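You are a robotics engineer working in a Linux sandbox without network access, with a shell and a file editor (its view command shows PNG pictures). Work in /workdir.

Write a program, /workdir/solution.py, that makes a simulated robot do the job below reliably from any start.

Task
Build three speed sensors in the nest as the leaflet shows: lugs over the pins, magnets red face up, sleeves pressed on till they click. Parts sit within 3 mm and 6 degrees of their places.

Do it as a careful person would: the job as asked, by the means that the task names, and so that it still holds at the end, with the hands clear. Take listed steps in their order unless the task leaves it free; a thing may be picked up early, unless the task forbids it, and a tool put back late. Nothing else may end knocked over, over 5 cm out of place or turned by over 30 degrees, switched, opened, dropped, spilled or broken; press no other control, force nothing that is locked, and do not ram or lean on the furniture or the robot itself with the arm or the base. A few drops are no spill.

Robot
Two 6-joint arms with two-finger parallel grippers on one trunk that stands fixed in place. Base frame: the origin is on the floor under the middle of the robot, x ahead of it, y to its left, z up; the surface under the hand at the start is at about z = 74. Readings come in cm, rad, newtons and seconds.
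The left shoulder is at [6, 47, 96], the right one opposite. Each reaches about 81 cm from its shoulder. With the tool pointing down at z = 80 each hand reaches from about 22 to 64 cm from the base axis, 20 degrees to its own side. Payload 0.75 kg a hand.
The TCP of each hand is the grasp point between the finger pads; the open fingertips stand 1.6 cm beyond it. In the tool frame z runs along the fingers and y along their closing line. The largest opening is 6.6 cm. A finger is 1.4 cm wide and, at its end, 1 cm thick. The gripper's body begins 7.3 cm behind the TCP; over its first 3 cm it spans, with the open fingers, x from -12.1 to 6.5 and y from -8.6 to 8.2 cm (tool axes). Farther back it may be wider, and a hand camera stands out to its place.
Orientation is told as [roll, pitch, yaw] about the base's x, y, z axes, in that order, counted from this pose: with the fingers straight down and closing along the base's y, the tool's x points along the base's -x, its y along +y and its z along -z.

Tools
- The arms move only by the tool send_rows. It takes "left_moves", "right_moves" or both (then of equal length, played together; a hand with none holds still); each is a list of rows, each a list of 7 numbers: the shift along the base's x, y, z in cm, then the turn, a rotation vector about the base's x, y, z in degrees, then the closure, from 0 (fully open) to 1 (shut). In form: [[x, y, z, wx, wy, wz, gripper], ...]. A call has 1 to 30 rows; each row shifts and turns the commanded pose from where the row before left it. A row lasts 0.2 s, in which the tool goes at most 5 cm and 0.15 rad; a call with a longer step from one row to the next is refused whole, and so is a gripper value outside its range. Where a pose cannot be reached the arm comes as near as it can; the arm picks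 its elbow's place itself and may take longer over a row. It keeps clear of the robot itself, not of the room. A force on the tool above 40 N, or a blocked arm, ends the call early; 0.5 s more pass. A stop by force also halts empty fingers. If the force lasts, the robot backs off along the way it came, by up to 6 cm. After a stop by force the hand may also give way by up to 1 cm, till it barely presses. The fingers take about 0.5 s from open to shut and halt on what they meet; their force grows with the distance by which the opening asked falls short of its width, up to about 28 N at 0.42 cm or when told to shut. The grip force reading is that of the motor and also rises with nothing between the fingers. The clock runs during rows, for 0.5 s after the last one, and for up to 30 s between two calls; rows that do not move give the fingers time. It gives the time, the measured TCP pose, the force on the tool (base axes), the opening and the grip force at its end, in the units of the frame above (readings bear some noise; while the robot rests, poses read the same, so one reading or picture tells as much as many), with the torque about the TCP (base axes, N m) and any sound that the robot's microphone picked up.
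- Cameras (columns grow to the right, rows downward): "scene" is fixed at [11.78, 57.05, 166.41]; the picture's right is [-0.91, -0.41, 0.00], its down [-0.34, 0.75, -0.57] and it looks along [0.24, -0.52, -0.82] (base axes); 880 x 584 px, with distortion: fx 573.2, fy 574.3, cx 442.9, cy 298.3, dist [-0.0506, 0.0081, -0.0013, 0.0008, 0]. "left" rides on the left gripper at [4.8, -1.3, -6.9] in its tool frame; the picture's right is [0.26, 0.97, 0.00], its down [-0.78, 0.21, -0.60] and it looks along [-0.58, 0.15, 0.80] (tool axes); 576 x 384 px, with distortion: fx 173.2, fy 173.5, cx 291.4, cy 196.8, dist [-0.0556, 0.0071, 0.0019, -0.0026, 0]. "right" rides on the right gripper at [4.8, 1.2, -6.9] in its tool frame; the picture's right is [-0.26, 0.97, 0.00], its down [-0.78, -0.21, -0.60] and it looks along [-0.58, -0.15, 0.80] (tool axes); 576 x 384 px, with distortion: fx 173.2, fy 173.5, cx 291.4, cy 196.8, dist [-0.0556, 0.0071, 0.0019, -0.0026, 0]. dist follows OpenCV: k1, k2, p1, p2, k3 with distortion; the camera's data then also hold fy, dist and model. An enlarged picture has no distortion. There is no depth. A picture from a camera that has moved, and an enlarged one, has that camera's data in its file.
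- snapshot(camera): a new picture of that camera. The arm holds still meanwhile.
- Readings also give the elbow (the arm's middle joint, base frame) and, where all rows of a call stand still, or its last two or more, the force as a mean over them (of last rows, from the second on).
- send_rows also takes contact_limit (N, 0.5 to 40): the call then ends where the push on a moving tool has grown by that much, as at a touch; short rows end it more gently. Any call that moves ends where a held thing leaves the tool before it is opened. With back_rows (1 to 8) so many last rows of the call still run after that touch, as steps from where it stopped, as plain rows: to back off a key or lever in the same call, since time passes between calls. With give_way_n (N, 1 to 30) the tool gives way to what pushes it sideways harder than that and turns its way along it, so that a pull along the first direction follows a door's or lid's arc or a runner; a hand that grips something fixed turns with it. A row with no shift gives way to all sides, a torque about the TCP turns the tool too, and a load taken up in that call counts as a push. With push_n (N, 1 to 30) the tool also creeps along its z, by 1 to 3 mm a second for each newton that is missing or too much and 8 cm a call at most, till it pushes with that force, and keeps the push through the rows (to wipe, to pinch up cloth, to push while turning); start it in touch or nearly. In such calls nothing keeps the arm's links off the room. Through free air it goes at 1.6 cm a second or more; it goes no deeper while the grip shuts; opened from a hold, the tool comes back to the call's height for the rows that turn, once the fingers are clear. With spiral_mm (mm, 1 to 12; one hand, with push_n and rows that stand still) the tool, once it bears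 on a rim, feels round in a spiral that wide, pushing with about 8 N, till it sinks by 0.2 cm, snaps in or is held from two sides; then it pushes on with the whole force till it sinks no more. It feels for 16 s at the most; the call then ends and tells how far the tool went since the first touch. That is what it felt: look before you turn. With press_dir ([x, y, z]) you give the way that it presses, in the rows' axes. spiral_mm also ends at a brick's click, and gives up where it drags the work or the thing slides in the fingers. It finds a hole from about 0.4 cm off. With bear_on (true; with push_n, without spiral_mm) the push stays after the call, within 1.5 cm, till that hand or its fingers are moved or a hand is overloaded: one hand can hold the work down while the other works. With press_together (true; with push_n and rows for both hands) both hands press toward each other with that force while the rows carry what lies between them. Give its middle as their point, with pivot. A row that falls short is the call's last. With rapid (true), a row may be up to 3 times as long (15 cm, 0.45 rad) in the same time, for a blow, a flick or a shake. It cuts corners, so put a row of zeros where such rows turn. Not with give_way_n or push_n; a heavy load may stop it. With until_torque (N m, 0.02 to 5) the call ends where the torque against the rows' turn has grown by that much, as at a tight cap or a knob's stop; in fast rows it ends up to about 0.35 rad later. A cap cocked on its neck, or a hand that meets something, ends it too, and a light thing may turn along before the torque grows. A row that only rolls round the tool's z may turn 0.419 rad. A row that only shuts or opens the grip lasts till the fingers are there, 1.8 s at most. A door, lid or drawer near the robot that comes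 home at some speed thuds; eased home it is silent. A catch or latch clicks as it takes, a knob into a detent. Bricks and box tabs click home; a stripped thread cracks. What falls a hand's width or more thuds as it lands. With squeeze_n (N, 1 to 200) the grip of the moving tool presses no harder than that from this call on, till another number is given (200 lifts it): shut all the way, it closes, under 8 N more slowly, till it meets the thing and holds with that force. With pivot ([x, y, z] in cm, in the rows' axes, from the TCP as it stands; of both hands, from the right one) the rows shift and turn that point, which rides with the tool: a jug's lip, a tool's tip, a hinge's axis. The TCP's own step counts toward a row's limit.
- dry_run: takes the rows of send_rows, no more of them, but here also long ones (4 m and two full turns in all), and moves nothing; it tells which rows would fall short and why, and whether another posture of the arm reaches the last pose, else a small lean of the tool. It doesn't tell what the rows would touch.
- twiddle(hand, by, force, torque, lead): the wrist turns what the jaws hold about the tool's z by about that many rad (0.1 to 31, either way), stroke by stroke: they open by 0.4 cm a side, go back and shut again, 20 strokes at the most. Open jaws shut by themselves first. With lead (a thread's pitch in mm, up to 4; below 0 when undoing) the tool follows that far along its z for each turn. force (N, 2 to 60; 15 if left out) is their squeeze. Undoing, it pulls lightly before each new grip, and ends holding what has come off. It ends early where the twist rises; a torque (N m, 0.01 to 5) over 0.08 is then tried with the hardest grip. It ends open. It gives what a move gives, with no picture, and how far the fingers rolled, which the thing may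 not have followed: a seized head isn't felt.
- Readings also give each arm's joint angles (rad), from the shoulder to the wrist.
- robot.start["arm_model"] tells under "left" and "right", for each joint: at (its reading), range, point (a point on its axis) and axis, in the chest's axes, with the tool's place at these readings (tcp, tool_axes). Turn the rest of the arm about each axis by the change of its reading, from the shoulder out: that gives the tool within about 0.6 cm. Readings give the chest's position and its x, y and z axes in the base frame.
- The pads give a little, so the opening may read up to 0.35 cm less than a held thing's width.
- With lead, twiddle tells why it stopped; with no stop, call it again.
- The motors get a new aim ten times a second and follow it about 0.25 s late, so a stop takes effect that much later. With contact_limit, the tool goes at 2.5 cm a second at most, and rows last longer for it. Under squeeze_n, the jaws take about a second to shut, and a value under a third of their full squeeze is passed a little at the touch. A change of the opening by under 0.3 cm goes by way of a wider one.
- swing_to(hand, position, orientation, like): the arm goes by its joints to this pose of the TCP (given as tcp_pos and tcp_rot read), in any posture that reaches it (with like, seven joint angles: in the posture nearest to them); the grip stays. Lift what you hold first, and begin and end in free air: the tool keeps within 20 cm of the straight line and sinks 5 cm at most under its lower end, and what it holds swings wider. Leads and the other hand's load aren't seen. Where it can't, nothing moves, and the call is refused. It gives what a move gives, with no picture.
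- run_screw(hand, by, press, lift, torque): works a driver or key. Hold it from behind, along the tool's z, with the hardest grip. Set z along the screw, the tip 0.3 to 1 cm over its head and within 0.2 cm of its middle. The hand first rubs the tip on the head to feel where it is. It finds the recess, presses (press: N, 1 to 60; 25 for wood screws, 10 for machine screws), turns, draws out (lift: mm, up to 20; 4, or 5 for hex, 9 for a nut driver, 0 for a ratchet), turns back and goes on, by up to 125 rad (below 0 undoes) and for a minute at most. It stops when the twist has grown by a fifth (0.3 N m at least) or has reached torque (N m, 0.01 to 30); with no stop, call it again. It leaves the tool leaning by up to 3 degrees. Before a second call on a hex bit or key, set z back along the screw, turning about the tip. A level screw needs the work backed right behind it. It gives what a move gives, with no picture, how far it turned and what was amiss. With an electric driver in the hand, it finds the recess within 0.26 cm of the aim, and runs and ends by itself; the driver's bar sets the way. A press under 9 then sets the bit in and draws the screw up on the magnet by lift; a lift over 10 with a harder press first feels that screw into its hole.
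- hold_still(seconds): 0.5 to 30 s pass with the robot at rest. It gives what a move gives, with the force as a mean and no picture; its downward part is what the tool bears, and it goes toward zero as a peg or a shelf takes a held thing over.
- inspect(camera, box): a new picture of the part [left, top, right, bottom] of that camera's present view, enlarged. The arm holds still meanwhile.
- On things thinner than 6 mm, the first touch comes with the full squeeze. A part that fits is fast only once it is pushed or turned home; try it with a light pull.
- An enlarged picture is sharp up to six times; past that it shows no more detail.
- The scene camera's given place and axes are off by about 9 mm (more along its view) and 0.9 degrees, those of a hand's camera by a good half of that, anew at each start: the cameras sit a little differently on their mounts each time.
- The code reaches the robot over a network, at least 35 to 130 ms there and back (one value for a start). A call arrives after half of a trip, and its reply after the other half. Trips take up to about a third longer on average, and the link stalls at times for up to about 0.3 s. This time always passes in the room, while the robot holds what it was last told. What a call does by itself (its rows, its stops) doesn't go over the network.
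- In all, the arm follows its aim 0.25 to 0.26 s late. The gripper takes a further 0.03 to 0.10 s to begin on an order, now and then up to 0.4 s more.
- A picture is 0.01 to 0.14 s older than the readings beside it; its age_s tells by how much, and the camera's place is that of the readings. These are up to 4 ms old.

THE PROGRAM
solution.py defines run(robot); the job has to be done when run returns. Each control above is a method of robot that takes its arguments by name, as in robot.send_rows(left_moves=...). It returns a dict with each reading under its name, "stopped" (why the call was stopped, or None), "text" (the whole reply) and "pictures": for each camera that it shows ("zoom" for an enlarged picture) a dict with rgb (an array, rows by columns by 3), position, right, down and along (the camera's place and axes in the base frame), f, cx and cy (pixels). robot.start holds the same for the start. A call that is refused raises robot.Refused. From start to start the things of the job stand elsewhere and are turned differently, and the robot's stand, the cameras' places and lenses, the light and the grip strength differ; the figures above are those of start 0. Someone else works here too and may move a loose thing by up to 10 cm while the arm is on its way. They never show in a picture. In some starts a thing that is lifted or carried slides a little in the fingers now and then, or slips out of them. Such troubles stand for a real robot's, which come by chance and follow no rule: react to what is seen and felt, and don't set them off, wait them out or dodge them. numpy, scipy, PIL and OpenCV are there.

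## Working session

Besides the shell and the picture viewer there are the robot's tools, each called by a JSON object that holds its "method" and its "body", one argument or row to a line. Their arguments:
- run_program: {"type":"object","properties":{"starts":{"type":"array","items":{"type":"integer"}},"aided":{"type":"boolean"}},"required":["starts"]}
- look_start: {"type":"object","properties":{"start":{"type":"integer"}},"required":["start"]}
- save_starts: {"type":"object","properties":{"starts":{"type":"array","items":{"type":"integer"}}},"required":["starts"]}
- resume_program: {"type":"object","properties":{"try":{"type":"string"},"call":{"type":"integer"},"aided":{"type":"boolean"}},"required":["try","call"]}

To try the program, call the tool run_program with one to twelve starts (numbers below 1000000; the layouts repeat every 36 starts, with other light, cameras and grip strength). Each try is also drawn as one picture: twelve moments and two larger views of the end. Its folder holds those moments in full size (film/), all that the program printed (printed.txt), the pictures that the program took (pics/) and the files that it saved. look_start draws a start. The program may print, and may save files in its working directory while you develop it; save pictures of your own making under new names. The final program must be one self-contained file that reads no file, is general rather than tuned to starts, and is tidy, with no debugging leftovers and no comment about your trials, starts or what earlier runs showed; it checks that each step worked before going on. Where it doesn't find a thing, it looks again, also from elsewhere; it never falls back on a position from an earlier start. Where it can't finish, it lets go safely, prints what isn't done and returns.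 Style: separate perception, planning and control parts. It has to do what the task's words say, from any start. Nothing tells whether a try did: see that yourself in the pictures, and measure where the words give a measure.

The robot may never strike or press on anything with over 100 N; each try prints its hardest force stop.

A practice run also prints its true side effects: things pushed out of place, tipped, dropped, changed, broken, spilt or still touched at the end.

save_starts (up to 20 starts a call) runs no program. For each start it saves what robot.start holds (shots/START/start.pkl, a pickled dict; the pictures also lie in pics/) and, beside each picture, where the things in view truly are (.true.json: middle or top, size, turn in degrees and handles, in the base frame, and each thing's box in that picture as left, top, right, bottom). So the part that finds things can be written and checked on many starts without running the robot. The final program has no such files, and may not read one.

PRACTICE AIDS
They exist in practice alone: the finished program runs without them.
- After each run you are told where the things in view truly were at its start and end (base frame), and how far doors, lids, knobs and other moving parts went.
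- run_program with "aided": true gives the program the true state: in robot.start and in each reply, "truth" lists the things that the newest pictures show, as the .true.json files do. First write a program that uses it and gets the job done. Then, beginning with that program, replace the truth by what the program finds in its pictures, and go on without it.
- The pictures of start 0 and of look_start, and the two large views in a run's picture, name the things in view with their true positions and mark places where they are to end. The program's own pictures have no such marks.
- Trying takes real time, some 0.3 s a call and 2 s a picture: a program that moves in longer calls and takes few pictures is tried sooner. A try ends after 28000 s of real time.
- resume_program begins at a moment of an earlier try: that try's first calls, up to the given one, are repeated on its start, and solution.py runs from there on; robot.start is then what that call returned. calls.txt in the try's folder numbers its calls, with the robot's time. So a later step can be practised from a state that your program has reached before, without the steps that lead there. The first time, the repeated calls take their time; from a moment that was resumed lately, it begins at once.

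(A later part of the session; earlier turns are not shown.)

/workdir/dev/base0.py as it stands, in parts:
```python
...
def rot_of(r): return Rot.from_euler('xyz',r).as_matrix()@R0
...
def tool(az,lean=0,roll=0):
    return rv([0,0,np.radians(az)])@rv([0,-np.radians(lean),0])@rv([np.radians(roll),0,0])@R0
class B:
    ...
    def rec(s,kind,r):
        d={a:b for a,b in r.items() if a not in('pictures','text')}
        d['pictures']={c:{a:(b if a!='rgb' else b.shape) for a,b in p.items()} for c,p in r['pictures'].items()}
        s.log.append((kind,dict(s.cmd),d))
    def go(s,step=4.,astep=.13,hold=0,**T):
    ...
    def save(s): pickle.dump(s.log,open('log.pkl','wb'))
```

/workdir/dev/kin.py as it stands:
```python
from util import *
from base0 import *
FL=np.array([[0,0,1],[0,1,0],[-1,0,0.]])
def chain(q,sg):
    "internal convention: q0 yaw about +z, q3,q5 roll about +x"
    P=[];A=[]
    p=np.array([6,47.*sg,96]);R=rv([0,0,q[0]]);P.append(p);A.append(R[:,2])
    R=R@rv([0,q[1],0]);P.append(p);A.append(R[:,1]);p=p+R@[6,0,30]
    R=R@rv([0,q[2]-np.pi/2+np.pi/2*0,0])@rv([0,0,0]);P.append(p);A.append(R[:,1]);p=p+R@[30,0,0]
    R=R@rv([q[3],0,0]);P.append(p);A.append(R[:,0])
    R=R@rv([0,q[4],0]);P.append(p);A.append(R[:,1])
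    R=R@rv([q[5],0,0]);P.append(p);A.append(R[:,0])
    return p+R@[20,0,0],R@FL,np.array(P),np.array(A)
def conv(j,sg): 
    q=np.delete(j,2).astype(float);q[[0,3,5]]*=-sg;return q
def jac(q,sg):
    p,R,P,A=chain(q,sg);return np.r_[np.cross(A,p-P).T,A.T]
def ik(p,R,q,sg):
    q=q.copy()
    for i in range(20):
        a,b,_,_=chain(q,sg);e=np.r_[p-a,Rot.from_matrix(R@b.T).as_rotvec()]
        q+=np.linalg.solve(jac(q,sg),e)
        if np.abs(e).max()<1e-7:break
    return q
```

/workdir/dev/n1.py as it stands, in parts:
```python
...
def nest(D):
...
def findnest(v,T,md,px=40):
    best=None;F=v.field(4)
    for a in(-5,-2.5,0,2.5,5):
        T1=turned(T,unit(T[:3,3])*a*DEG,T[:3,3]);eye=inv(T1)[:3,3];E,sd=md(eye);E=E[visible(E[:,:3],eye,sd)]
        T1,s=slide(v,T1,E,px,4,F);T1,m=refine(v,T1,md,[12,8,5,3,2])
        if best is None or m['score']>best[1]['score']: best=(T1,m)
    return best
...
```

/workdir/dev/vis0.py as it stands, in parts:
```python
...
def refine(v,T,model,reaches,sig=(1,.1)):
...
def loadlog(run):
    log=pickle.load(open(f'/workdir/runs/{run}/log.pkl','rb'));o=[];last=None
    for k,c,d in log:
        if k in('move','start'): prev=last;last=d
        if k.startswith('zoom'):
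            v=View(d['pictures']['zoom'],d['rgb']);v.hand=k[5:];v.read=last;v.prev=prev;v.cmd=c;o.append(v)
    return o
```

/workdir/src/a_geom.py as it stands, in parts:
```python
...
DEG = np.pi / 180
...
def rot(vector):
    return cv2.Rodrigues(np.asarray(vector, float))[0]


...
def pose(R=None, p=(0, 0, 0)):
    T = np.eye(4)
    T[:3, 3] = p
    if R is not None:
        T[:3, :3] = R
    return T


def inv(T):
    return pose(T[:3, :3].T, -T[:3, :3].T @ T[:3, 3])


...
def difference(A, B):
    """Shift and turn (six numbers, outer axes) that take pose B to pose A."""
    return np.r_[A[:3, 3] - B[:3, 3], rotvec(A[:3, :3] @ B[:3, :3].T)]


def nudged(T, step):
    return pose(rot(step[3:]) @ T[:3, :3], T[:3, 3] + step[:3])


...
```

```bash
cd /workdir; cat runs/007_start16/calls.txt | awk '{printf "%s:%s:%s ", $1,$2,substr($4,1,2) substr($0,index($0,$4)+length($4))}' | cut -c1-5000; python3 - <<'E'
import pickle
log=pickle.load(open('runs/007_start16/log.pkl','rb'))
print(len(log))
E
```

```text
1:2.8:se 2:11.2:se 3:11.2:in 4:14.0:se 5:14.1:in 6:16.6:se 7:16.7:in 8:19.5:se 9:19.5:in 10:22.9:se 11:23.0:in 12:24.9:se 13:25.0:in 14:27.0:se 15:27.1:in 16:29.0:se 17:29.1:in 18:31.0:se 19:31.1:in 20:33.1:se 21:33.1:in 22:35.1:se 23:35.2:in 24:37.1:se 25:37.2:in 26:40.6:se 27:40.6:in 28:43.0:se 29:43.1:in 30:45.7:se 31:45.7:in 32:47.9:se 33:48.0:in 34:50.3:se 35:50.4:in 36:53.0:se 37:53.0:in 38:56.8:se 39:56.9:in 40:59.8:se 41:59.9:in 42:66.3:se 43:66.3:in 44:67.9:se 45:68.0:in 46:70.5:se 47:70.6:in 48:72.2:se 49:72.2:in 50:74.2:se 51:74.3:in 52:76.7:se 53:76.7:in 54:78.4:se 55:78.5:in 56:80.2:se 57:80.3:in 58:83.5:se 59:83.5:in 60:88.1:se 61:88.2:in 62:89.7:se 63:89.8:in 64:93.4:se 65:93.4:in 66:97.8:se 67:102.0:se 68:102.7:se 69:107.8:se 70:108.6:se 71:113.5:se 72:114.5:se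 73:120.8:se 74:121.8:se 75:122.9:se 76:125.9:se 77:126.8:se 78:130.2:se 79:131.3:se 80:134.1:se 81:134.8:se 82:138.8:se 83:139.5:se 84:146.3:se 85:147.1:se 86:147.8:se 87:149.2:se 88:150.0:se 89:151.8:se 90:152.7:se 91:154.4:se 92:155.2:se 93:157.8:se 94:158.7:se 95:160.3:se 96:161.1:se 97:161.8:se 98:162.6:se 99:163.4:se 100:164.1:se 101:164.9:se 102:165.7:se 103:166.5:se 104:167.3:se 105:168.0:se 106:168.8:se 107:169.6:se 108:170.3:se 109:171.2:se 110:171.9:se 111:172.7:se 112:173.5:se 113:174.2:se 114:175.0:se 115:175.8:se 116:176.7:se 117:177.5:se 118:178.3:se 119:179.0:se 120:179.8:se 121:180.6:se 122:181.3:se 123:182.1:se 124:182.8:se 125:183.8:se 126:184.6:se 127:185.3:se 128:186.2:se 129:187.2:se 130:187.9:se 131:188.7:se 132:189.7:se 133:190.6:se 134:191.4:se 135:192.2:se 136:193.2:se 137:194.0:se 138:195.2:se 139:195.9:se 140:196.8:se 141:198.1:se 142:198.8:se 143:199.6:se 144:200.3:se 145:201.1:se 146:201.9:se 147:202.8:se 148:204.4:se 149:205.4:se 150:206.2:se 151:207.0:se 152:207.8:se 153:208.5:se 154:209.3:se 155:210.1:se 156:210.8:se 157:210.9:in 158:211.8:se 159:211.8:in 160:212.6:se 161:212.7:in 162:213.5:se 163:213.6:in 164:214.4:se 165:214.4:in 166:215.5:se 167:215.6:in 168:216.6:se 169:216.7:in 170:217.4:se 171:217.5:in 172:218.3:se 173:218.5:in 174:219.2:se 175:219.3:in 176:220.1:se 177:220.2:in 178:220.9:se 179:221.0:in 180:221.8:se 181:221.8:in 182:222.6:se 183:222.7:in 184:223.4:se 185:223.5:in 186:224.3:se 187:224.3:in 188:225.1:se 189:225.2:in 190:225.9:se 191:226.0:in 192:226.8:se 193:226.8:in 194:227.6:se 195:227.7:in 196:228.5:se 197:228.5:in 198:229.3:se 199:229.4:in 200:230.2:se 201:230.2:in 202:231.0:se 203:231.1:in 204:231.8:se 205:231.9:in 206:232.7:se 207:232.8:in 208:233.7:se 209:233.8:in 210:234.6:se 211:234.7:in 212:235.4:se 213:235.5:in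 214:236.5:se 215:236.5:in 216:237.3:se 217:237.4:in 218:238.2:se 219:238.2:in 220:239.0:se 221:239.1:in 222:239.8:se 223:239.9:in 224:240.8:se 225:240.8:in 226:241.6:se 227:241.7:in 228:242.5:se 229:242.5:in 230:243.3:se 231:243.4:in 232:244.2:se 233:244.2:in 234:245.0:se 235:245.1:in 236:245.8:se 237:245.9:in 238:246.7:se 239:246.8:in 240:247.6:se 241:247.7:in 242:248.5:se 243:248.6:in 244:249.3:se 245:249.4:in 246:250.2:se 247:250.2:in 248:251.0:se 249:251.1:in 250:251.9:se 251:251.9:in 252:252.7:se 253:252.8:in 254:253.6:se 255:253.7:in 256:254.5:se 257:254.5:in 258:255.3:se 259:255.4:in 260:256.2:se 261:256.2:in 262:257.0:se 263:257.1:in 264:271.4:se 265:272.2:se 266:273.1:se 267:273.9:se 268:276.1:se 269:276.8:se 270:278.2:se 271:279.1:se 272:279.8:se 273:282.2:se 274:283.2:se 275:283.9:se 276:284.7:se 277:285.5:se 278:286.2:se 279:287.0:se 280:288.1:se 281:288.9:se 282:289.8:se 283:290.6:se 284:291.6:se 285:292.4:se 286:293.2:se 287:294.0:se 288:294.8:se 289:295.6:se 290:296.3:se 291:297.1:se 292:298.3:se 293:299.5:se 294:300.3:se 295:302.8:se 296:303.7:se 297:305.6:se 298:306.5:se 299:307.3:se 300:308.1:se 301:308.8:se 302:309.6:se 303:310.3:se 304:311.1:se 305:311.9:se 306:312.6:se 307:313.6:se 308:314.4:se 309:315.1:se 310:315.9:se 311:316.9:se 312:318.0:se 313:318.8:se 314:320.0:se 315:320.7:se 316:321.5:se 317:322.3:se 318:323.0:se 319:324.2:se 320:325.0:se 321:325.9:se 322:326.7:se 323:328.1:se 324:329.1:se 325:329.9:se 326:330.6:se 327:335.4:se 328:336.4:se 329:337.8:se 330:338.6:se 331:340.3:se 332:341.4:se 333:342.3:se 334:343.3:se 335:344.3:se 336:345.0:se 337:346.0:se 338:346.8:se 339:347.5:se 340:348.5:se 341:349.7:se 342:350.4:se 343:351.2:se 344:352.0:se 345:352.7:se 346:353.5:se 347:354.2:se 348:355.0:se 349:355.8:se 350:356.5:se 351:357.3:se 352:358.1:se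 353:358.8:se 354:359.6:se 355:360.3:se 356:364.2:se 357:364.3:in 358:367.1:se 359:367.1:in 360:369.7:se 361:369.8:in 362:371.5:se 363:371.8:in 364:373.5:se 365:373.6:in 366:376.0:se 367:376.0:in 368:378.0:se 369:378.1:in 370:380.1:se 371:380.1:in 372:382.5:se 373:382.6:in 374:385.1:se 375:385.2:in 376:387.2:se 377:387.2:in 378:392.4:se 379:392.5:in 380:395.5:se 381:395.5:in 382:398.1:se 383:398.2:in 384:400.4:se 385:400.4:in 386:402.6:se 387:402.6:in 388:404.8:se 389:404.9:in 390:407.3:se 391:407.3:in 392:409.3:se 393:409.4:in 394:411.4:se 395:411.4:in 396:413.2:se 397:413.2:in 398:415.0:se 3
242
```

View /workdir/runs/007_start16/film.png

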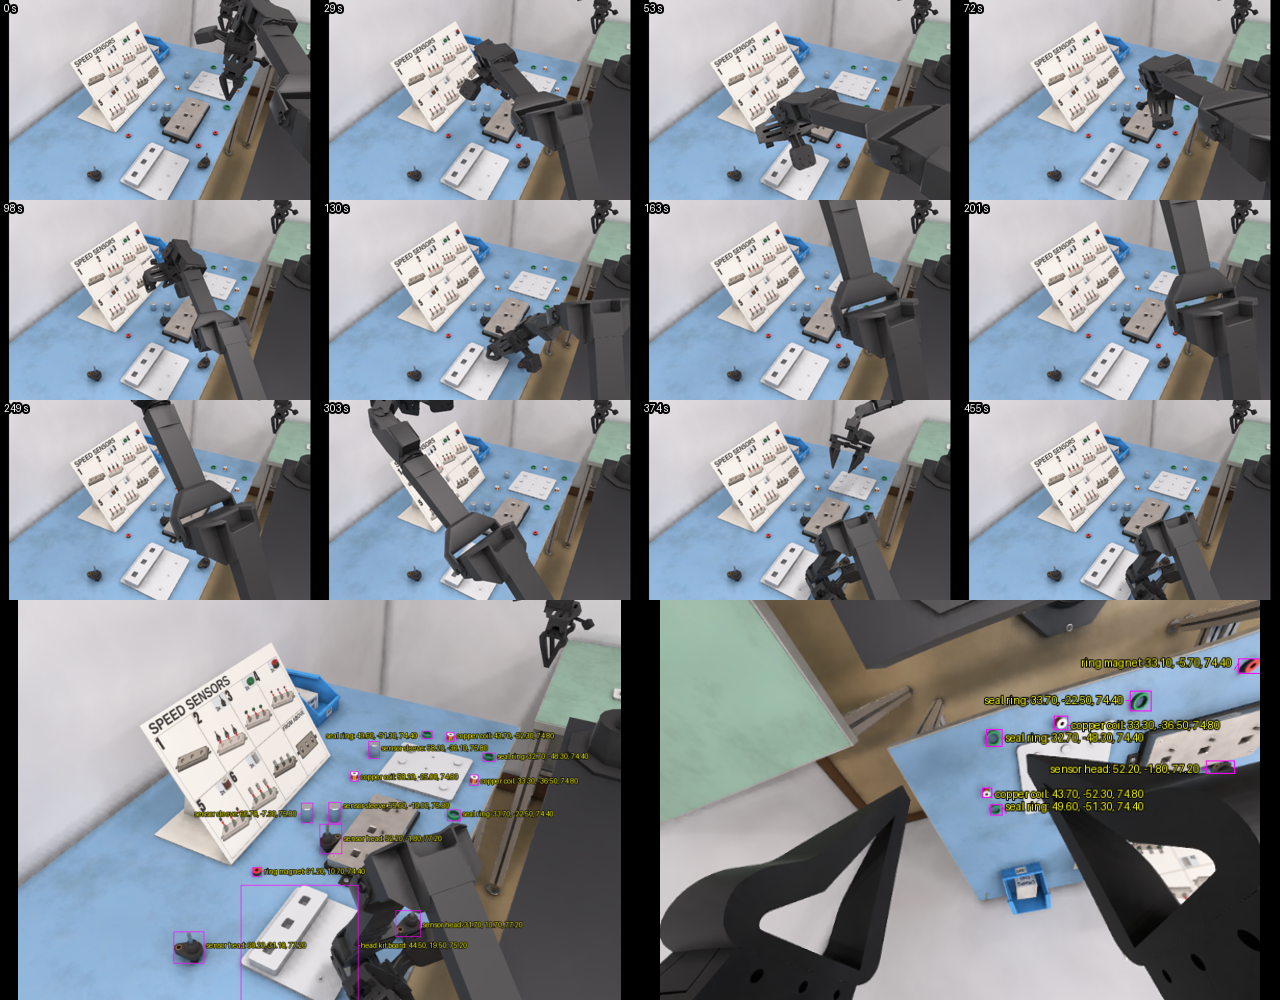

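```bash
cd /workdir/dev; cat > n3.py <<'E'
from n1 import *
from kin import chain,conv,ik,jac,rot_of
import sys
D=pickle.load(open('nestD.pkl','rb'));md=nest(D)
s=int(sys.argv[1])
V=loadlog(f'007_start{s}')
N=pose(None,{5:[41.3,2,76.4],12:[46.3,-3,76.4],16:[46.3,-8,76.4]}[s]);out=[]
fix={'left':np.eye(4),'right':np.eye(4)}
for i,v in enumerate(V):
    if s==16 and 32<=i<86: continue
    h=v.hand;sg=1 if h=='left' else -1
    T0=inv(v.T@fix[h])@N
    if 33<=i<86: T,m=refine(v,T0,md,[5,3,2,1.5])
    else:
        T,m=findnest(v,T0,md,60)
        if m['score']<.6: T,m=findnest(v,inv(v.T)@N,md,80)
    if m['score']>.55:
        C=N@inv(T);fix[v.hand]=inv(v.T)@C
        H=pose(rot_of(v.read[h+'_tcp_rot']),v.read[h+'_tcp_pos'])
        q=ik(H[:3,3],H[:3,:3],conv(v.read[h+'_joint angles'],sg),sg);dq=q-conv(v.prev[h+'_joint angles'],sg)
        out.append((h,q,dq,H,v.T,C,i,m['score'],v.cmd[h],v.read))
print(s,len(out),len(V))
pickle.dump(out,open(f'cal3_{s}.pkl','wb'))
E
export OMP_NUM_THREADS=1; (python3 n3.py 5; python3 n3.py 16) & python3 n3.py 12; wait
cat > n4.py <<'E'
from vis0 import *
from kin import chain,conv,ik,jac,rot_of
def grav(q,sg):
    p,R,P,A=chain(q,sg);z=np.array([0,0,-1.])
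    coms=[(P[1]+P[2])/2,(P[2]+P[4])/2,P[4]+R[:,2]*10]
    out=np.zeros((3,6))
    for k,(c,n) in enumerate(zip(coms,(2,4,6))):
        for j in range(n): out[k,j]=np.cross(c-P[j],z)@A[j]/30
    return out.sum(0)
if __name__=='__main__':
  for s in (5,12,16):
    O=pickle.load(open(f'cal3_{s}.pkl','rb'))
    for h,sg in(('left',1),('right',-1)):
        o=[a for a in O if a[0]==h and not 33<=a[6]<86 and a[7]>.65]
        for name,use in(('joints',[0]),('+grav',[0,1]),('+backlash',[0,1,2]),('+tcprot',[0,1,2,3]),('+scale',[0,1,2,4])):
            def res(x):
                r=[]
                for _,q,dq,H,Cr,C,*_ in o:
                    d=x[:6]+(1 in use)*x[6:12]*grav(q,sg)+(2 in use)*x[12:18]*np.sign(dq)+(4 in use)*x[30:36]*(q-[-.6*sg,.5,1.2,0,1,0])
                    p,R=chain(q+d,sg)[:2]
                    if 3 in use: R=rot(x[27:30])@R
                    Cp=pose(R,p)@nudged(inv(H)@Cr,x[18:24]);Cp[:3,3]+=x[24:27]
                    e=difference(C,Cp);tcp=H[:3,3]-Cr[:3,3]
                    r.append(np.r_[e[:3],e[3:]*20])
                return np.r_[np.ravel(r),x*.02]
            r=least_squares(res,np.zeros(36),loss='soft_l1',f_scale=.1);e=r.fun[:-36].reshape(-1,6);x=r.x
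            print(s,h,len(o),name,'res',1.48*np.median(np.abs(e),0)*[1,1,1,2.86,2.86,2.86])
            if name=='+backlash': print('    off',np.round(x[:6]*1e3),'grav',np.round(x[6:12]*1e3),'bl',np.round(x[12:18]*1e3,1),'mount',np.round(x[18:21],2),np.round(x[21:24]/DEG,1),'nest',np.round(x[24:27],2))
E
python3 n4.py
```

```text
12 116 118
5 118 118
16 64 118
Still running in the background as job /tmp/bash_jobs.1000/86c9dd8d5233 (pid 1710).
```

```bash
cat /tmp/bash_jobs.1000/86c9dd8d5233/stdout /tmp/bash_jobs.1000/86c9dd8d5233/stderr
```

```text
12 116 118
5 118 118
16 64 118
5 left 31 joints res [0.055 0.043 0.09  0.202 0.216 0.117]
5 left 31 +grav res [0.064 0.036 0.091 0.113 0.168 0.091]
5 left 31 +backlash res [0.066 0.035 0.09  0.114 0.155 0.097]
    off [  24.   10.  -12.  -68.  -24. -374.] grav [  0.  -3.   4. -27. -12.   0.] bl [-0.3 -0.   0.  -0.  -0.1  0.2] mount [ 0.57  2.04 -0.66] [ 0.3  0.4 19.6] nest [-0.69  0.37 -0.18]
5 left 31 +tcprot res [0.061 0.05  0.063 0.12  0.143 0.041]
5 left 31 +scale res [0.057 0.043 0.059 0.089 0.154 0.052]
5 right 32 joints res [0.028 0.026 0.078 0.145 0.183 0.061]
5 right 32 +grav res [0.024 0.032 0.078 0.108 0.119 0.056]
5 right 32 +backlash res [0.026 0.036 0.083 0.092 0.116 0.071]
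    off [ -17.    2.  -14.   69.  -27. -215.] grav [  0.  -1.   3. -14. -19.  -0.] bl [ 0.2  0.3  0.3 -0.  -0.1  0.8] mount [-0.64  1.03  0.12] [-0.1 -0.1 12.1] nest [-0.69 -0.41 -0.35]
5 right 32 +tcprot res [0.029 0.032 0.072 0.101 0.077 0.061]
5 right 32 +scale res [0.039 0.024 0.074 0.115 0.12  0.054]
12 left 33 joints res [0.035 0.05  0.051 0.113 0.081 0.073]
12 left 33 +grav res [0.036 0.046 0.05  0.096 0.07  0.073]
12 left 33 +backlash res [0.035 0.047 0.044 0.09  0.068 0.059]
    off [  -5.    6.   -0.   15.   30. -243.] grav [  0.  -1.  -4. -13. -11.  -0.] bl [ 0.1 -0.3 -0.4 -0.2 -0.2 -0.3] mount [0.05 1.72 1.12] [ 0.   0.1 12.8] nest [ 0.4   0.   -0.27]
12 left 33 +tcprot res [0.039 0.041 0.048 0.093 0.066 0.049]
12 left 33 +scale res [0.035 0.042 0.035 0.078 0.065 0.055]
12 right 32 joints res [0.074 0.058 0.068 0.167 0.3   0.063]
12 right 32 +grav res [0.069 0.046 0.057 0.111 0.181 0.052]
12 right 32 +backlash res [0.069 0.052 0.052 0.131 0.195 0.058]
    off [  4.  -2.  -5. -22. -24. 792.] grav [  0.   1.   4. -23. -12.   0.] bl [ 0.1  0.5 -0.1 -0.3  0.4 -0.5] mount [-1.43 -4.04 -0.4 ] [  0.2  -0.6 -50.6] nest [-0.52  0.3  -0.26]
12 right 32 +tcprot res [0.08  0.041 0.029 0.115 0.2   0.049]
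12 right 32 +scale res [0.072 0.057 0.042 0.135 0.178 0.071]
16 left 32 joints res [0.037 0.038 0.047 0.111 0.094 0.069]
16 left 32 +grav res [0.039 0.039 0.044 0.114 0.083 0.069]
16 left 32 +backlash res [0.039 0.04  0.038 0.118 0.079 0.076]
    off [-24.  -4.   3.  75.  -2. -75.] grav [0. 0. 1. 9. 5. 0.] bl [ 0.  -0.2 -0.1  0.1 -0.2  0.2] mount [ 0.53 -0.01  0.19] [0.4 0.3 2.4] nest [ 0.09 -0.25 -0.17]
16 left 32 +tcprot res [0.042 0.036 0.041 0.102 0.085 0.057]
16 left 32 +scale res [0.037 0.033 0.032 0.099 0.093 0.057]
16 right 32 joints res [0.07  0.06  0.064 0.153 0.166 0.099]
16 right 32 +grav res [0.068 0.054 0.065 0.115 0.115 0.079]
16 right 32 +backlash res [0.074 0.049 0.06  0.104 0.111 0.083]
    off [  -5.    5.   -5.   17.  -47. -416.] grav [ -0.  -1.  -0. -13.  -5.  -0.] bl [ 0.5  0.1 -0.4  0.3  0.1 -0.2] mount [-1.11  1.87  0.05] [-0.   0.3 26.3] nest [-1.07 -0.19 -0.06]
16 right 32 +tcprot res [0.065 0.046 0.054 0.109 0.118 0.046]
16 right 32 +scale res [0.068 0.043 0.059 0.112 0.127 0.089]
```

```bash
cd /workdir/dev; export OMP_NUM_THREADS=1; cat > n5.py <<'E'
from vis0 import *
from kin import chain,conv,ik,jac,rot_of
for s in (5,12):
    O=[a for a in pickle.load(open(f'cal3_{s}.pkl','rb')) if 32<=a[6]<87 and a[0]=='left']
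    _,q0,_,H0,Cr0,C0,*_=O[0];X=inv(C0)@(C0@inv(Cr0)@H0)
    Ht0=C0@X;J=jac(q0,1);qc0=ik(*O[0][8],q0,1)
    print(s,q0)
    for k,(h,q,dq,H,Cr,C,i,sc,cmd,rd) in enumerate(O):
        if s==12 and k%2: continue
        qt=np.linalg.solve(J,difference(C@X,Ht0));qc=ik(*cmd,q0,1)-qc0
        f=lambda a:' '.join(f'{b*1e3:5.1f}' for b in a)
        print(f'{qc[1]*1e3:4.0f} |',f(q-q0),'|',f(qt),'|',np.round((difference(C@X,Ht0)-difference(H,H0))[:3],2),np.round((Cr@inv(Cr0)@H0)[:3,3]-H[:3,3],2))
E
python3 n5.py
```

```text
5 [-0.953  0.821  1.023  0.136  1.1   -0.555]
   0 |   0.0   0.0   0.0   0.0   0.0   0.0 |   0.0  -0.0   0.0  -0.0   0.0  -0.0 | [0. 0. 0.] [-0. -0.  0.]
   2 |   0.7   1.0  -2.2   1.4   6.7  -0.8 |   1.8  -0.6   1.4   0.1   3.2   1.3 | [ 0.03  0.03 -0.01] [ 0.    0.02 -0.03]
   4 |   1.1   0.7  -3.3   0.8   7.8   2.0 |   1.8  -1.3   1.3   0.8   2.9   2.8 | [ 0.02  0.03 -0.02] [-0.01  0.01 -0.02]
   6 |   3.5   0.4  -3.4   1.5   6.2   4.1 |   3.9  -1.9   1.0   0.9   2.7   5.0 | [-0.01  0.03 -0.  ] [ 0.01  0.01 -0.01]
   8 |   4.7  -1.0  -4.9   2.7   9.9   6.0 |   5.3  -2.4  -1.5   1.3   5.3   7.5 | [ 0.01 -0.   -0.01] [ 0.02 -0.02 -0.  ]
  10 |   5.5  -1.0  -6.7   0.5  10.5   8.1 |   5.5  -2.6  -2.7   1.2   5.7   7.7 | [ 0.01  0.   -0.02] [ 0.02 -0.01 -0.01]
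  12 |   6.5  -1.5 -11.5  12.8  17.8   8.1 |   7.0  -2.2  -9.6  12.0  16.6  10.0 | [-0.    0.02 -0.02] [-0.01 -0.   -0.02]
  14 |   6.7  -1.7 -12.5  12.7  19.0   8.4 |   7.2  -2.9  -9.2  12.0  15.8  10.0 | [ 0.    0.02 -0.03] [-0.01 -0.01 -0.02]
  16 |   7.0  -1.5 -13.8  12.6  20.1   8.9 |   7.4  -2.7 -10.4  12.1  16.5  10.0 | [ 0.01  0.01 -0.04] [-0.01 -0.01 -0.03]
  18 |   8.8  -1.5 -14.5  12.0  18.9  18.8 |   9.3  -3.2 -10.3  12.4  15.6  20.7 | [ 0.01  0.03 -0.02] [ 0.03 -0.01 -0.01]
  20 |  11.2  -1.1 -16.9  11.3  20.6  21.7 |  11.0  -3.2 -11.4  12.6  16.0  22.6 | [-0.01  0.02 -0.04] [-0.01 -0.02 -0.03]
  22 |  10.6  -1.7 -22.4  16.9  28.6  21.4 |  11.8  -3.2 -18.6  14.6  25.4  25.2 | [ 0.01  0.02 -0.03] [-0.    0.01 -0.02]
  24 |  12.7  -0.8 -24.7  16.4  29.8  24.0 |  13.8  -3.8 -18.3  14.4  24.6  27.3 | [-0.    0.03 -0.03] [-0.01  0.01  0.  ]
  26 |  12.8  -1.5 -26.6  22.2  31.9  23.7 |  13.8  -3.3 -21.4  20.5  27.2  27.0 | [ 0.01  0.02 -0.06] [ 0.02  0.01 -0.  ]
  28 |  13.1  -1.1 -27.7  22.1  32.6  24.1 |  14.0  -2.8 -22.8  20.5  27.9  27.1 | [ 0.01  0.01 -0.06] [ 0.01  0.01 -0.  ]
  30 |  14.2  -2.1 -31.3  24.7  38.4  27.7 |  15.6  -3.2 -28.0  23.3  35.6  30.7 | [ 0.04  0.02 -0.04] [ 0.06 -0.   -0.01]
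  32 |  16.4  -0.7 -35.2  26.2  41.8  28.6 |  17.8  -2.9 -28.7  23.4  35.8  32.3 | [ 0.01  0.02 -0.08] [ 0.03  0.01 -0.02]
  34 |  17.4   0.1 -36.7  29.1  42.9  29.4 |  18.1  -2.8 -28.4  27.2  35.6  32.5 | [-0.02  0.01 -0.09] [-0.   -0.02 -0.03]
  36 |  18.0   0.2 -35.9  31.7  40.8  30.6 |  18.7  -2.5 -28.8  30.9  35.9  32.7 | [-0.01  0.03 -0.07] [ 0.01  0.01 -0.01]
  38 |  17.7  -0.1 -34.8  33.3  39.7  29.5 |  18.9  -2.5 -28.5  31.1  35.4  32.6 | [-0.01  0.03 -0.07] [ 0.01  0.01 -0.01]
  36 |  18.0  -0.1 -34.5  33.3  39.3  29.7 |  19.1  -1.8 -29.5  31.0  36.2  32.8 | [-0.    0.03 -0.07] [ 0.01  0.   -0.01]
  34 |  18.4   1.1 -36.7  32.0  42.0  30.9 |  19.0  -1.5 -30.0  31.3  37.3  32.6 | [-0.01  0.02 -0.07] [0.02 0.01 0.  ]
  32 |  18.3   0.5 -35.5  33.2  39.7  30.1 |  19.1  -1.3 -30.8  31.4  37.4  32.9 | [-0.02  0.02 -0.06] [ 0.    0.01 -0.01]
  30 |  18.1   1.5 -38.1  30.8  38.9  31.1 |  18.9  -1.6 -29.6  30.5  32.0  32.4 | [ 0.    0.03 -0.08] [0.02 0.01 0.  ]
  28 |  17.4   1.9 -37.8  31.2  38.5  29.2 |  17.8  -0.9 -30.3  30.5  32.8  30.7 | [-0.02  0.02 -0.07] [-0.   -0.    0.01]
  26 |  17.1   1.2 -36.5  29.6  37.2  28.5 |  17.5  -0.7 -30.5  29.0  32.8  30.0 | [-0.01  0.02 -0.09] [ 0.    0.02 -0.03]
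  24 |  16.8   1.3 -36.1  19.4  37.2  27.8 |  17.2  -0.8 -30.0  18.7  32.1  29.8 | [-0.01  0.   -0.07] [-0.01 -0.03 -0.02]
  22 |  16.4   1.2 -35.6  19.5  36.9  27.3 |  16.9  -1.0 -29.4  18.9  31.5  29.6 | [-0.    0.01 -0.06] [-0.   -0.02 -0.02]
  20 |  15.8   1.0 -26.3  20.9  26.0  22.9 |  16.5  -0.3 -21.9  18.3  22.4  26.2 | [-0.02  0.   -0.07] [-0.   -0.01 -0.02]
  18 |  14.0   1.9 -27.3  21.2  26.4  21.0 |  14.9  -0.3 -21.9  18.4  22.3  24.9 | [-0.02  0.02 -0.05] [-0.01 -0.   -0.  ]
  16 |  13.2   1.7 -27.9  18.3  28.1  21.6 |  13.9  -0.6 -21.3  17.3  21.9  23.7 | [ 0.    0.02 -0.07] [-0.01  0.   -0.05]
  14 |  11.2   0.7 -25.0  17.2  25.7  18.9 |  11.5  -0.5 -21.4  16.1  22.1  20.3 | [-0.01 -0.01 -0.04] [-0.   -0.03 -0.01]
  12 |   9.9   0.0 -18.3  16.6  16.9  15.1 |  10.7  -0.2 -13.3  14.7  10.7  15.7 | [-0.    0.01 -0.14] [-0.03  0.01 -0.1 ]
  10 |  10.2   0.8 -16.3  10.7  16.7  14.8 |  10.7  -0.3 -13.6   9.2  13.0  16.1 | [ 0.01 -0.02 -0.01] [-0.01 -0.04  0.  ]
   8 |   8.8   0.8 -16.4  10.6  15.7  13.5 |   9.4  -0.7 -13.1   9.3  12.5  14.0 | [ 0.    0.01 -0.01] [-0.01  0.   -0.01]
   6 |   8.8  -0.5 -14.0   7.3  12.8  12.9 |   9.2  -1.0 -12.9   6.7  11.8  13.2 | [ 0.01  0.01 -0.01] [-0.01  0.   -0.01]
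   4 |   8.8   0.3 -16.7   3.6  15.1  12.8 |   9.0  -1.5 -12.2   3.8  11.2  12.9 | [-0.01  0.02 -0.02] [-0.01  0.02 -0.02]
   2 |   6.9   0.5 -17.7   1.3  17.1  10.1 |   7.1  -1.8 -12.1   1.0  11.1  10.7 | [-0.    0.   -0.03] [-0.01  0.   -0.02]
   0 |   6.7  -1.1  -7.2  -1.2   4.2   8.0 |   6.8  -2.6  -2.4  -1.1  -1.1   8.2 | [-0.    0.01 -0.05] [-0.01 -0.   -0.03]
  -2 |   5.8  -1.6  -5.1  -0.9   2.8   6.8 |   6.1  -3.0  -1.6  -1.3  -1.2   6.9 | [ 0.    0.   -0.02] [-0.   -0.01  0.  ]
  -4 |   3.2  -2.2  -3.7  -1.9   1.5  -5.0 |   3.8  -3.1  -1.9  -2.2  -0.5  -5.0 | [0.02 0.02 0.  ] [-0.   -0.    0.01]
  -6 |   2.1  -2.6  -3.5  -0.6   1.2  -8.6 |   3.1  -3.4  -2.3  -2.4  -0.1  -5.6 | [0.02 0.02 0.01] [-0.   -0.    0.02]
  -8 |   1.6  -2.6  -5.1  -4.9   2.9  -6.0 |   1.7  -3.9  -2.2  -4.9  -0.1  -7.5 | [-0.    0.01 -0.01] [-0.02  0.   -0.02]
 -10 |  -0.6  -3.9  -3.6  -6.4   3.0  -9.4 |  -0.0  -3.7  -3.6  -7.3   1.3  -9.6 | [ 0.03 -0.02 -0.01] [ 0.03 -0.01 -0.02]
 -12 |  -1.1  -4.4  -3.3  -6.9   3.0 -11.6 |  -0.5  -4.4  -2.9  -7.4   0.9 -10.2 | [ 0.03 -0.01 -0.  ] [ 0.03 -0.01 -0.01]
 -14 |  -1.8  -8.3   5.9  -9.2  -8.5 -13.8 |  -1.4  -7.2   4.0  -9.9  -7.2 -14.0 | [ 0.02 -0.   -0.02] [ 0.   -0.   -0.04]
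 -16 |  -4.4  -8.4   6.3  -8.5  -8.6 -16.7 |  -3.8  -9.0   7.0  -9.4  -9.3 -16.6 | [0.02 0.01 0.01] [ 0.   -0.01 -0.01]
 -18 |  -4.7 -12.5  11.0 -13.2 -14.2 -17.8 |  -4.6 -13.5  13.3 -12.9 -15.8 -19.4 | [-0.    0.02 -0.01] [-0.01  0.01 -0.03]
 -20 |  -5.0 -12.4   9.5 -14.2 -11.0 -18.4 |  -5.0 -13.3  11.6 -13.9 -13.5 -18.9 | [ 0.01 -0.   -0.01] [-0.01 -0.01 -0.02]
 -22 |  -6.1 -17.2  16.6 -17.7 -20.1 -19.0 |  -6.3 -18.3  18.1 -17.5 -21.2 -22.4 | [-0.01 -0.01  0.01] [-0.03 -0.03  0.01]
 -24 |  -6.4 -18.3  16.9 -22.7 -20.0 -20.8 |  -6.3 -19.0  17.8 -21.5 -20.5 -22.3 | [0.02 0.01 0.01] [0.   0.01 0.  ]
 -26 |  -7.9 -18.2  15.3 -20.5 -17.3 -23.1 |  -7.8 -19.1  16.9 -21.7 -18.4 -22.6 | [-0.01 -0.01 -0.  ] [-0.06 -0.   -0.02]
 -28 |  -9.9 -22.8  20.9 -25.5 -24.7 -23.7 |  -9.3 -22.6  20.0 -27.0 -23.4 -25.4 | [ 0.01 -0.    0.  ] [-0.05  0.01 -0.03]
 -30 | -10.2 -24.1  23.0 -28.8 -26.3 -22.5 | -10.1 -24.2  22.0 -27.6 -24.5 -25.5 | [0.02 0.   0.02] [-0.04  0.   -0.01]
12 [-1.064  1.122  0.294  0.19   1.773  1.63 ]
   0 |   0.0   0.0   0.0   0.0   0.0   0.0 |   0.0  -0.0   0.0  -0.0   0.0   0.0 | [0. 0. 0.] [ 0. -0.  0.]
-210 |   2.5   4.7 -20.6   3.7  12.9   6.0 |   2.0  -7.0   1.9   3.5   3.1   3.2 | [-0.05  0.03  0.03] [-0.03 -0.02  0.04]
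   0 |   3.4   0.1  20.3   6.0  -9.2  12.1 |   2.6   5.7   7.7   7.6  -1.6  14.0 | [-0.02 -0.01  0.04] [-0.   -0.03  0.1 ]
   0 |   4.1  11.4  19.4  11.1  -7.1  17.4 |   3.6   8.8  23.1  11.3  -7.9  17.4 | [-0.02 -0.01  0.04] [-0.03 -0.01  0.05]
-26690 |   6.9  58.8 -98.3  17.9  54.2  33.2 |   6.8   0.3  18.5  14.4  -3.1  21.0 | [-0.06  0.08  0.01] [-0.03 -0.02  0.02]
   0 |   8.6  32.2 -45.1  18.6  28.7  39.5 |   8.2   3.4  12.5  17.5   2.3  33.9 | [-0.06  0.08  0.  ] [-0.    0.    0.03]
   1 |   9.2  17.2 -14.5  20.6  16.3  41.1 |   8.8   1.2  16.4  19.8   3.8  36.2 | [-0.06  0.06  0.03] [-0.   -0.01  0.03]
   1 |  20.7 8667.8 -17355.4 1625.5 6894.8 1324.6 |  10.1   0.7  24.0  22.3   0.0  37.9 | [-0.07  0.11  0.01] [-0.03  0.01  0.05]
   1 |  10.9  34.5 -41.0  30.0  32.0  55.8 |  10.9   3.7  19.4  27.5   5.2  48.6 | [-0.07  0.09  0.02] [0.01 0.01 0.03]
   1 |  12.7  16.8 -11.5  32.3  17.8  55.3 |  12.2  -4.4  30.0  30.6   0.1  49.6 | [-0.08  0.06  0.01] [-0.03 -0.02  0.04]
   1 |  12.9  18.8 -16.6  32.4  20.9  55.3 |  12.4  -3.7  27.6  30.7   1.8  49.6 | [-0.08  0.06  0.01] [-0.02 -0.04  0.03]
   1 |  12.3  72.7 -125.4  35.3  73.7  67.2 |  12.4   1.2  16.8  30.7   6.2  50.5 | [-0.07  0.12  0.03] [-0.01  0.02  0.07]
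   1 |  11.7  47.7 -64.1  25.8  42.8  49.3 |  11.1   1.2  28.4  23.4  -1.3  38.4 | [-0.08  0.08  0.01] [-0.01 -0.02  0.05]
   0 |  11.5  47.7 -59.7  25.2  36.9  47.1 |  11.1   3.5  26.4  22.8  -4.0  36.8 | [-0.07  0.07  0.06] [-0.01 -0.02  0.03]
   0 |   8.6  22.0 -20.5  20.7  17.7  29.9 |   8.4   0.5  22.3  20.2  -1.6  26.0 | [-0.04  0.07  0.  ] [ 0.01 -0.01  0.04]
   0 |   7.9  15.5  47.5  12.9 -23.6  19.8 |   7.5   1.5  74.1  12.2 -35.1  17.4 | [-0.02 -0.01  0.04] [-0.02 -0.03  0.03]
   0 |   4.8  -8.5  89.7  11.7 -44.7   2.2 |   4.9 -25.4 122.2  11.1 -60.2   1.1 | [ 0.03 -0.04  0.04] [-0.01  0.01  0.04]
-210 |   5.4 -15.8 102.3   4.4 -51.5   1.2 |   4.7 -25.1 119.6   4.5 -58.8   1.0 | [ 0.01 -0.07  0.04] [-0.04 -0.05  0.02]
   0 |   3.1 -28.2 121.4   2.9 -61.8 -12.3 |   2.6 -41.3 146.4   3.9 -72.6 -13.5 | [ 0.05 -0.06  0.06] [-0.02 -0.02  0.06]
  -0 |   0.7 -43.3 146.6  -6.0 -77.5 -19.0 |  -0.0 -68.3 196.2  -4.8 -100.7 -22.6 | [ 0.06 -0.08  0.04] [-0.01  0.    0.02]
  -0 |  -1.6 -50.9 158.3 -10.1 -84.2 -32.0 |  -1.9 -88.7 233.0 -11.2 -120.0 -38.1 | [ 0.05 -0.07  0.06] [-0.03 -0.01  0.05]
  -0 |  -1.1 -64.7 182.9 -14.6 -101.4 -35.6 |  -2.0 -117.1 287.6 -14.6 -152.7 -45.4 | [ 0.07 -0.1   0.05] [-0.01 -0.02  0.04]
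  -0 |  -2.3 -70.4 178.1 -19.8 -97.4 -37.2 |  -3.0 -112.3 261.9 -19.7 -138.4 -45.9 | [ 0.08 -0.1   0.05] [-0.03  0.01  0.03]
  -0 |  -3.2 -73.4 193.5 -25.4 -106.3 -47.3 |  -4.1 -134.1 315.6 -26.2 -166.2 -59.9 | [ 0.07 -0.1   0.03] [-0.02  0.01  0.04]
  -0 |  -3.9 -86.6 216.0 -25.8 -121.0 -51.5 |  -5.1 -171.5 386.7 -27.0 -204.8 -68.9 | [ 0.06 -0.1   0.04] [-0.01 -0.    0.08]
  -1 |  -6.6 -93.4 222.0 -31.3 -121.6 -61.1 |  -7.2 -172.4 380.7 -33.3 -199.6 -77.4 | [ 0.1  -0.12  0.04] [ 0.01 -0.02  0.03]
```

```bash
cd /workdir; (cat dev/base0.py; sed -n '3,$p' dev/kin.py; cat <<'E'
def run(robot):
    b=B(robot);h='left';sg=1
    b.go(hold=2,left=(np.array([42,6.,88]),tool(-45,15)))
    def meas(): return ik(np.array(b.r[h+'_tcp_pos']),rot_of(b.r[h+'_tcp_rot']),conv(b.r[h+'_joint angles'],sg),sg)
    qc=ik(*b.cmd[h],meas(),sg);q0=meas();qc0=qc.copy()
    def send(qs,hold=0):
        rows=[];p,R=b.cmd[h]
        for q in qs:
            p1,R1=chain(q,sg)[:2];rows.append(list(p1-p)+list(np.degrees(Rot.from_matrix(R1@R.T).as_rotvec()))+[0]);p,R=p1,R1
        b.r=robot.send_rows(left_moves=rows+[[0]*7]*hold);b.cmd[h]=(p,R);b.rec('move',b.r)
    f=lambda a:' '.join(f'{x*1e3:5.1f}' for x in a)
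    def show(tag):
        q=meas();tau=jac(q,sg).T@np.r_[np.array(b.r['left_wrist_force'])/100,b.r['left_moment']]
        print(tag,f(qc-qc0),'|',f(q-q0),'|',np.round(tau,2))
    E=np.eye(6)
    for j,st,n in((5,.001,34),(0,.0004,26)):
        for i in range(n):
            qc=qc+E[j]*st;send([qc]);show(f'j{j}')
    for j,st,n in((5,.001,24),(0,.0004,20)):
        for i in range(n):
            qc=qc+E[j]*st;send([qc+E[1]*.008,qc]);show(f'w{j}')
    b.save()
E
) > solution.py
```

```text
(no output)
```

{"method": "run_program", "body": {
  "starts": [0]
}}

```text
start 0: the program ran to its end; ended at 96 s after 105 calls; force stops 0; side effects: none; picture: runs/008_start0/film.png
truly, at the start (base frame, cm): sensor head middle [56.1, 39.6, 77.2], turned 117.0 degrees; seal ring middle [57.5, -6.5, 74.4], turned -167.0 degrees; ring magnet middle [47.3, 41.6, 74.4], turned -155.0 degrees; copper coil middle [27.1, -39.4, 74.8], turned 85.0 degrees; sensor head middle [55.7, 15.2, 77.2], turned 30.0 degrees; seal ring middle [30.2, -13.0, 74.4], turned -173.0 degrees; ring magnet middle [48.5, -5.2, 74.4], turned 179.0 degrees; copper coil middle [52.8, 7.5, 74.8], turned -8.0 degrees; sensor head middle [27.9, 39.0, 77.2], turned 88.0 degrees; seal ring middle [29.7, -1.5, 74.4], turned 157.0 degrees; ring magnet middle [32.6, 27.5, 75.2], turned 139.0 degrees; copper coil middle [55.1, -1.3, 74.8], turned -89.0 degrees; sensor sleeve middle [26.8, -22.1, 75.8], turned 98.0 degrees; sensor sleeve middle [37.8, -12.9, 75.8], turned -88.0 degrees; sensor sleeve middle [50.0, -9.7, 75.8], turned -36.0 degrees; coil kit board middle [39.5, -25.5, 74.6], turned -90.0 degrees
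truly, at the end (base frame, cm): sensor head middle [56.1, 39.6, 77.2], turned 117.0 degrees; seal ring middle [57.5, -6.5, 74.4], turned -167.0 degrees; ring magnet middle [47.3, 41.6, 74.4], turned -155.0 degrees; copper coil middle [27.1, -39.4, 74.8], turned 85.0 degrees; sensor head middle [55.7, 15.2, 77.2], turned 30.0 degrees; seal ring middle [30.2, -13.0, 74.4], turned -173.0 degrees; copper coil middle [52.8, 7.5, 74.8], turned -8.0 degrees; sensor head middle [27.9, 39.0, 77.2], turned 88.0 degrees; seal ring middle [29.7, -1.5, 74.4], turned 157.0 degrees; ring magnet middle [32.6, 27.5, 75.2], turned 139.0 degrees; copper coil middle [55.1, -1.3, 74.8], turned -89.0 degrees; sensor sleeve middle [26.8, -22.1, 75.8], turned 98.0 degrees; sensor sleeve middle [37.8, -12.9, 75.8], turned -88.0 degrees; sensor sleeve middle [50.0, -9.7, 75.8], turned -36.0 degrees; head kit board middle [39.5, 29.5, 75.2], turned -90.0 degrees; leaflet middle [73.2, 0.0, 87.3], turned -90.0 degrees
.0  70.0 | [ 0.17  0.81  2.17  0.01  1.14 -0.04]
w5  10.4   0.0   0.0   0.0   0.0  58.0 |  16.1  16.3  -4.5  -8.6   0.6  70.7 | [ 0.03 -0.82 -1.01 -0.06 -0.58 -0.03]
w0  10.8   0.0   0.0   0.0   0.0  58.0 |  16.2  17.5  -6.5  -9.0   5.5  71.9 | [-0.5   0.81  1.91 -0.18  0.92 -0.  ]
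w0  11.2   0.0   0.0   0.0   0.0  58.0 |  16.2  17.6  -6.4  -9.0   5.3  71.9 | [ 0.51 -0.15  0.24  0.06  0.09 -0.07]
w0  11.6   0.0   0.0   0.0   0.0  58.0 |  16.3  17.4  -6.3  -9.0   6.3  72.0 | [ 0.11  1.25  3.73 -0.02  2.12 -0.02]
w0  12.0   0.0   0.0   0.0   0.0  58.0 |  16.3  17.7  -7.4  -9.0   7.2  72.0 | [-0.31  1.91  4.56 -0.13  2.53 -0.03]
w0  12.4   0.0   0.0   0.0   0.0  58.0 |  16.5  18.6  -9.2  -9.1   7.1  72.2 | [-0.12 -0.45 -0.09 -0.03  0.08 -0.01]
w0  12.8   0.0   0.0   0.0   0.0  58.0 |  16.5  18.1  -8.4  -9.0   6.7  72.2 | [-0.39  0.61  2.22 -0.12  1.22 -0.  ]
w0  13.2   0.0   0.0   0.0   0.0  58.0 |  16.6  18.2  -8.2  -8.5   6.4  70.0 | [-0.58  0.27  1.47 -0.22  0.82 -0.02]
w0  13.6   0.0   0.0   0.0   0.0  58.0 |  16.7  18.4  -8.6  -8.5   6.6  70.2 | [-0.32  0.54  1.58 -0.15  0.78 -0.04]
w0  14.0   0.0   0.0   0.0   0.0  58.0 |  16.9  18.8  -8.9  -8.6   6.5  70.4 | [ 0.02  0.28  1.38 -0.09  0.74 -0.07]
w0  14.4   0.0   0.0   0.0   0.0  58.0 |  17.0  18.0  -6.7  -8.6   3.2  70.6 | [-0.62 -0.59 -0.8  -0.17 -0.47  0.01]
w0  14.8   0.0   0.0   0.0   0.0  58.0 |  17.2  18.5  -7.7  -8.6   5.6  70.7 | [ 0.02  0.17  1.4  -0.    0.77 -0.03]
w0  15.2   0.0   0.0   0.0   0.0  58.0 |  17.0  18.7  -8.1  -6.8   5.8  71.4 | [-0.45  1.    2.71 -0.18  1.47 -0.04]
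w0  15.6   0.0   0.0   0.0   0.0  58.0 |  17.1  18.5  -7.7  -6.8   5.6  71.5 | [ 0.06  1.37  3.33 -0.03  1.78 -0.05]
w0  16.0   0.0   0.0   0.0   0.0  58.0 |  17.2  19.3  -9.5  -6.8   6.6  71.6 | [ 0.07  0.51  1.52  0.    0.77 -0.03]
w0  16.4   0.0   0.0   0.0   0.0  58.0 |  17.0  19.4  -9.3  -6.1   6.3  69.1 | [ 0.01  0.15  1.37 -0.    0.75 -0.02]
w0  16.8   0.0   0.0   0.0   0.0  58.0 |  17.1  19.3  -7.4  -6.2   4.5  69.2 | [ 0.1  -1.39 -2.17 -0.02 -1.07 -0.06]
w0  17.2   0.0   0.0   0.0   0.0  58.0 |  16.9  19.1  -3.5  -6.1   1.9  69.0 | [ 0.25  0.38  1.03  0.05  0.45 -0.01]
w0  17.6   0.0   0.0   0.0   0.0  58.0 |  17.0  19.3  -3.9  -6.2   2.0  69.2 | [ 0.1   0.35  1.07  0.05  0.49 -0.01]
w0  18.0   0.0   0.0   0.0   0.0  58.0 |  17.2  19.2  -3.3  -6.2   1.6  69.3 | [0.01 0.1  1.01 0.03 0.52 0.02]
w0  18.4   0.0   0.0   0.0   0.0  58.0 |  17.2  19.6  -4.5  -5.9   4.3  68.2 | [-0.14  1.66  3.83 -0.1   2.04 -0.05]
```

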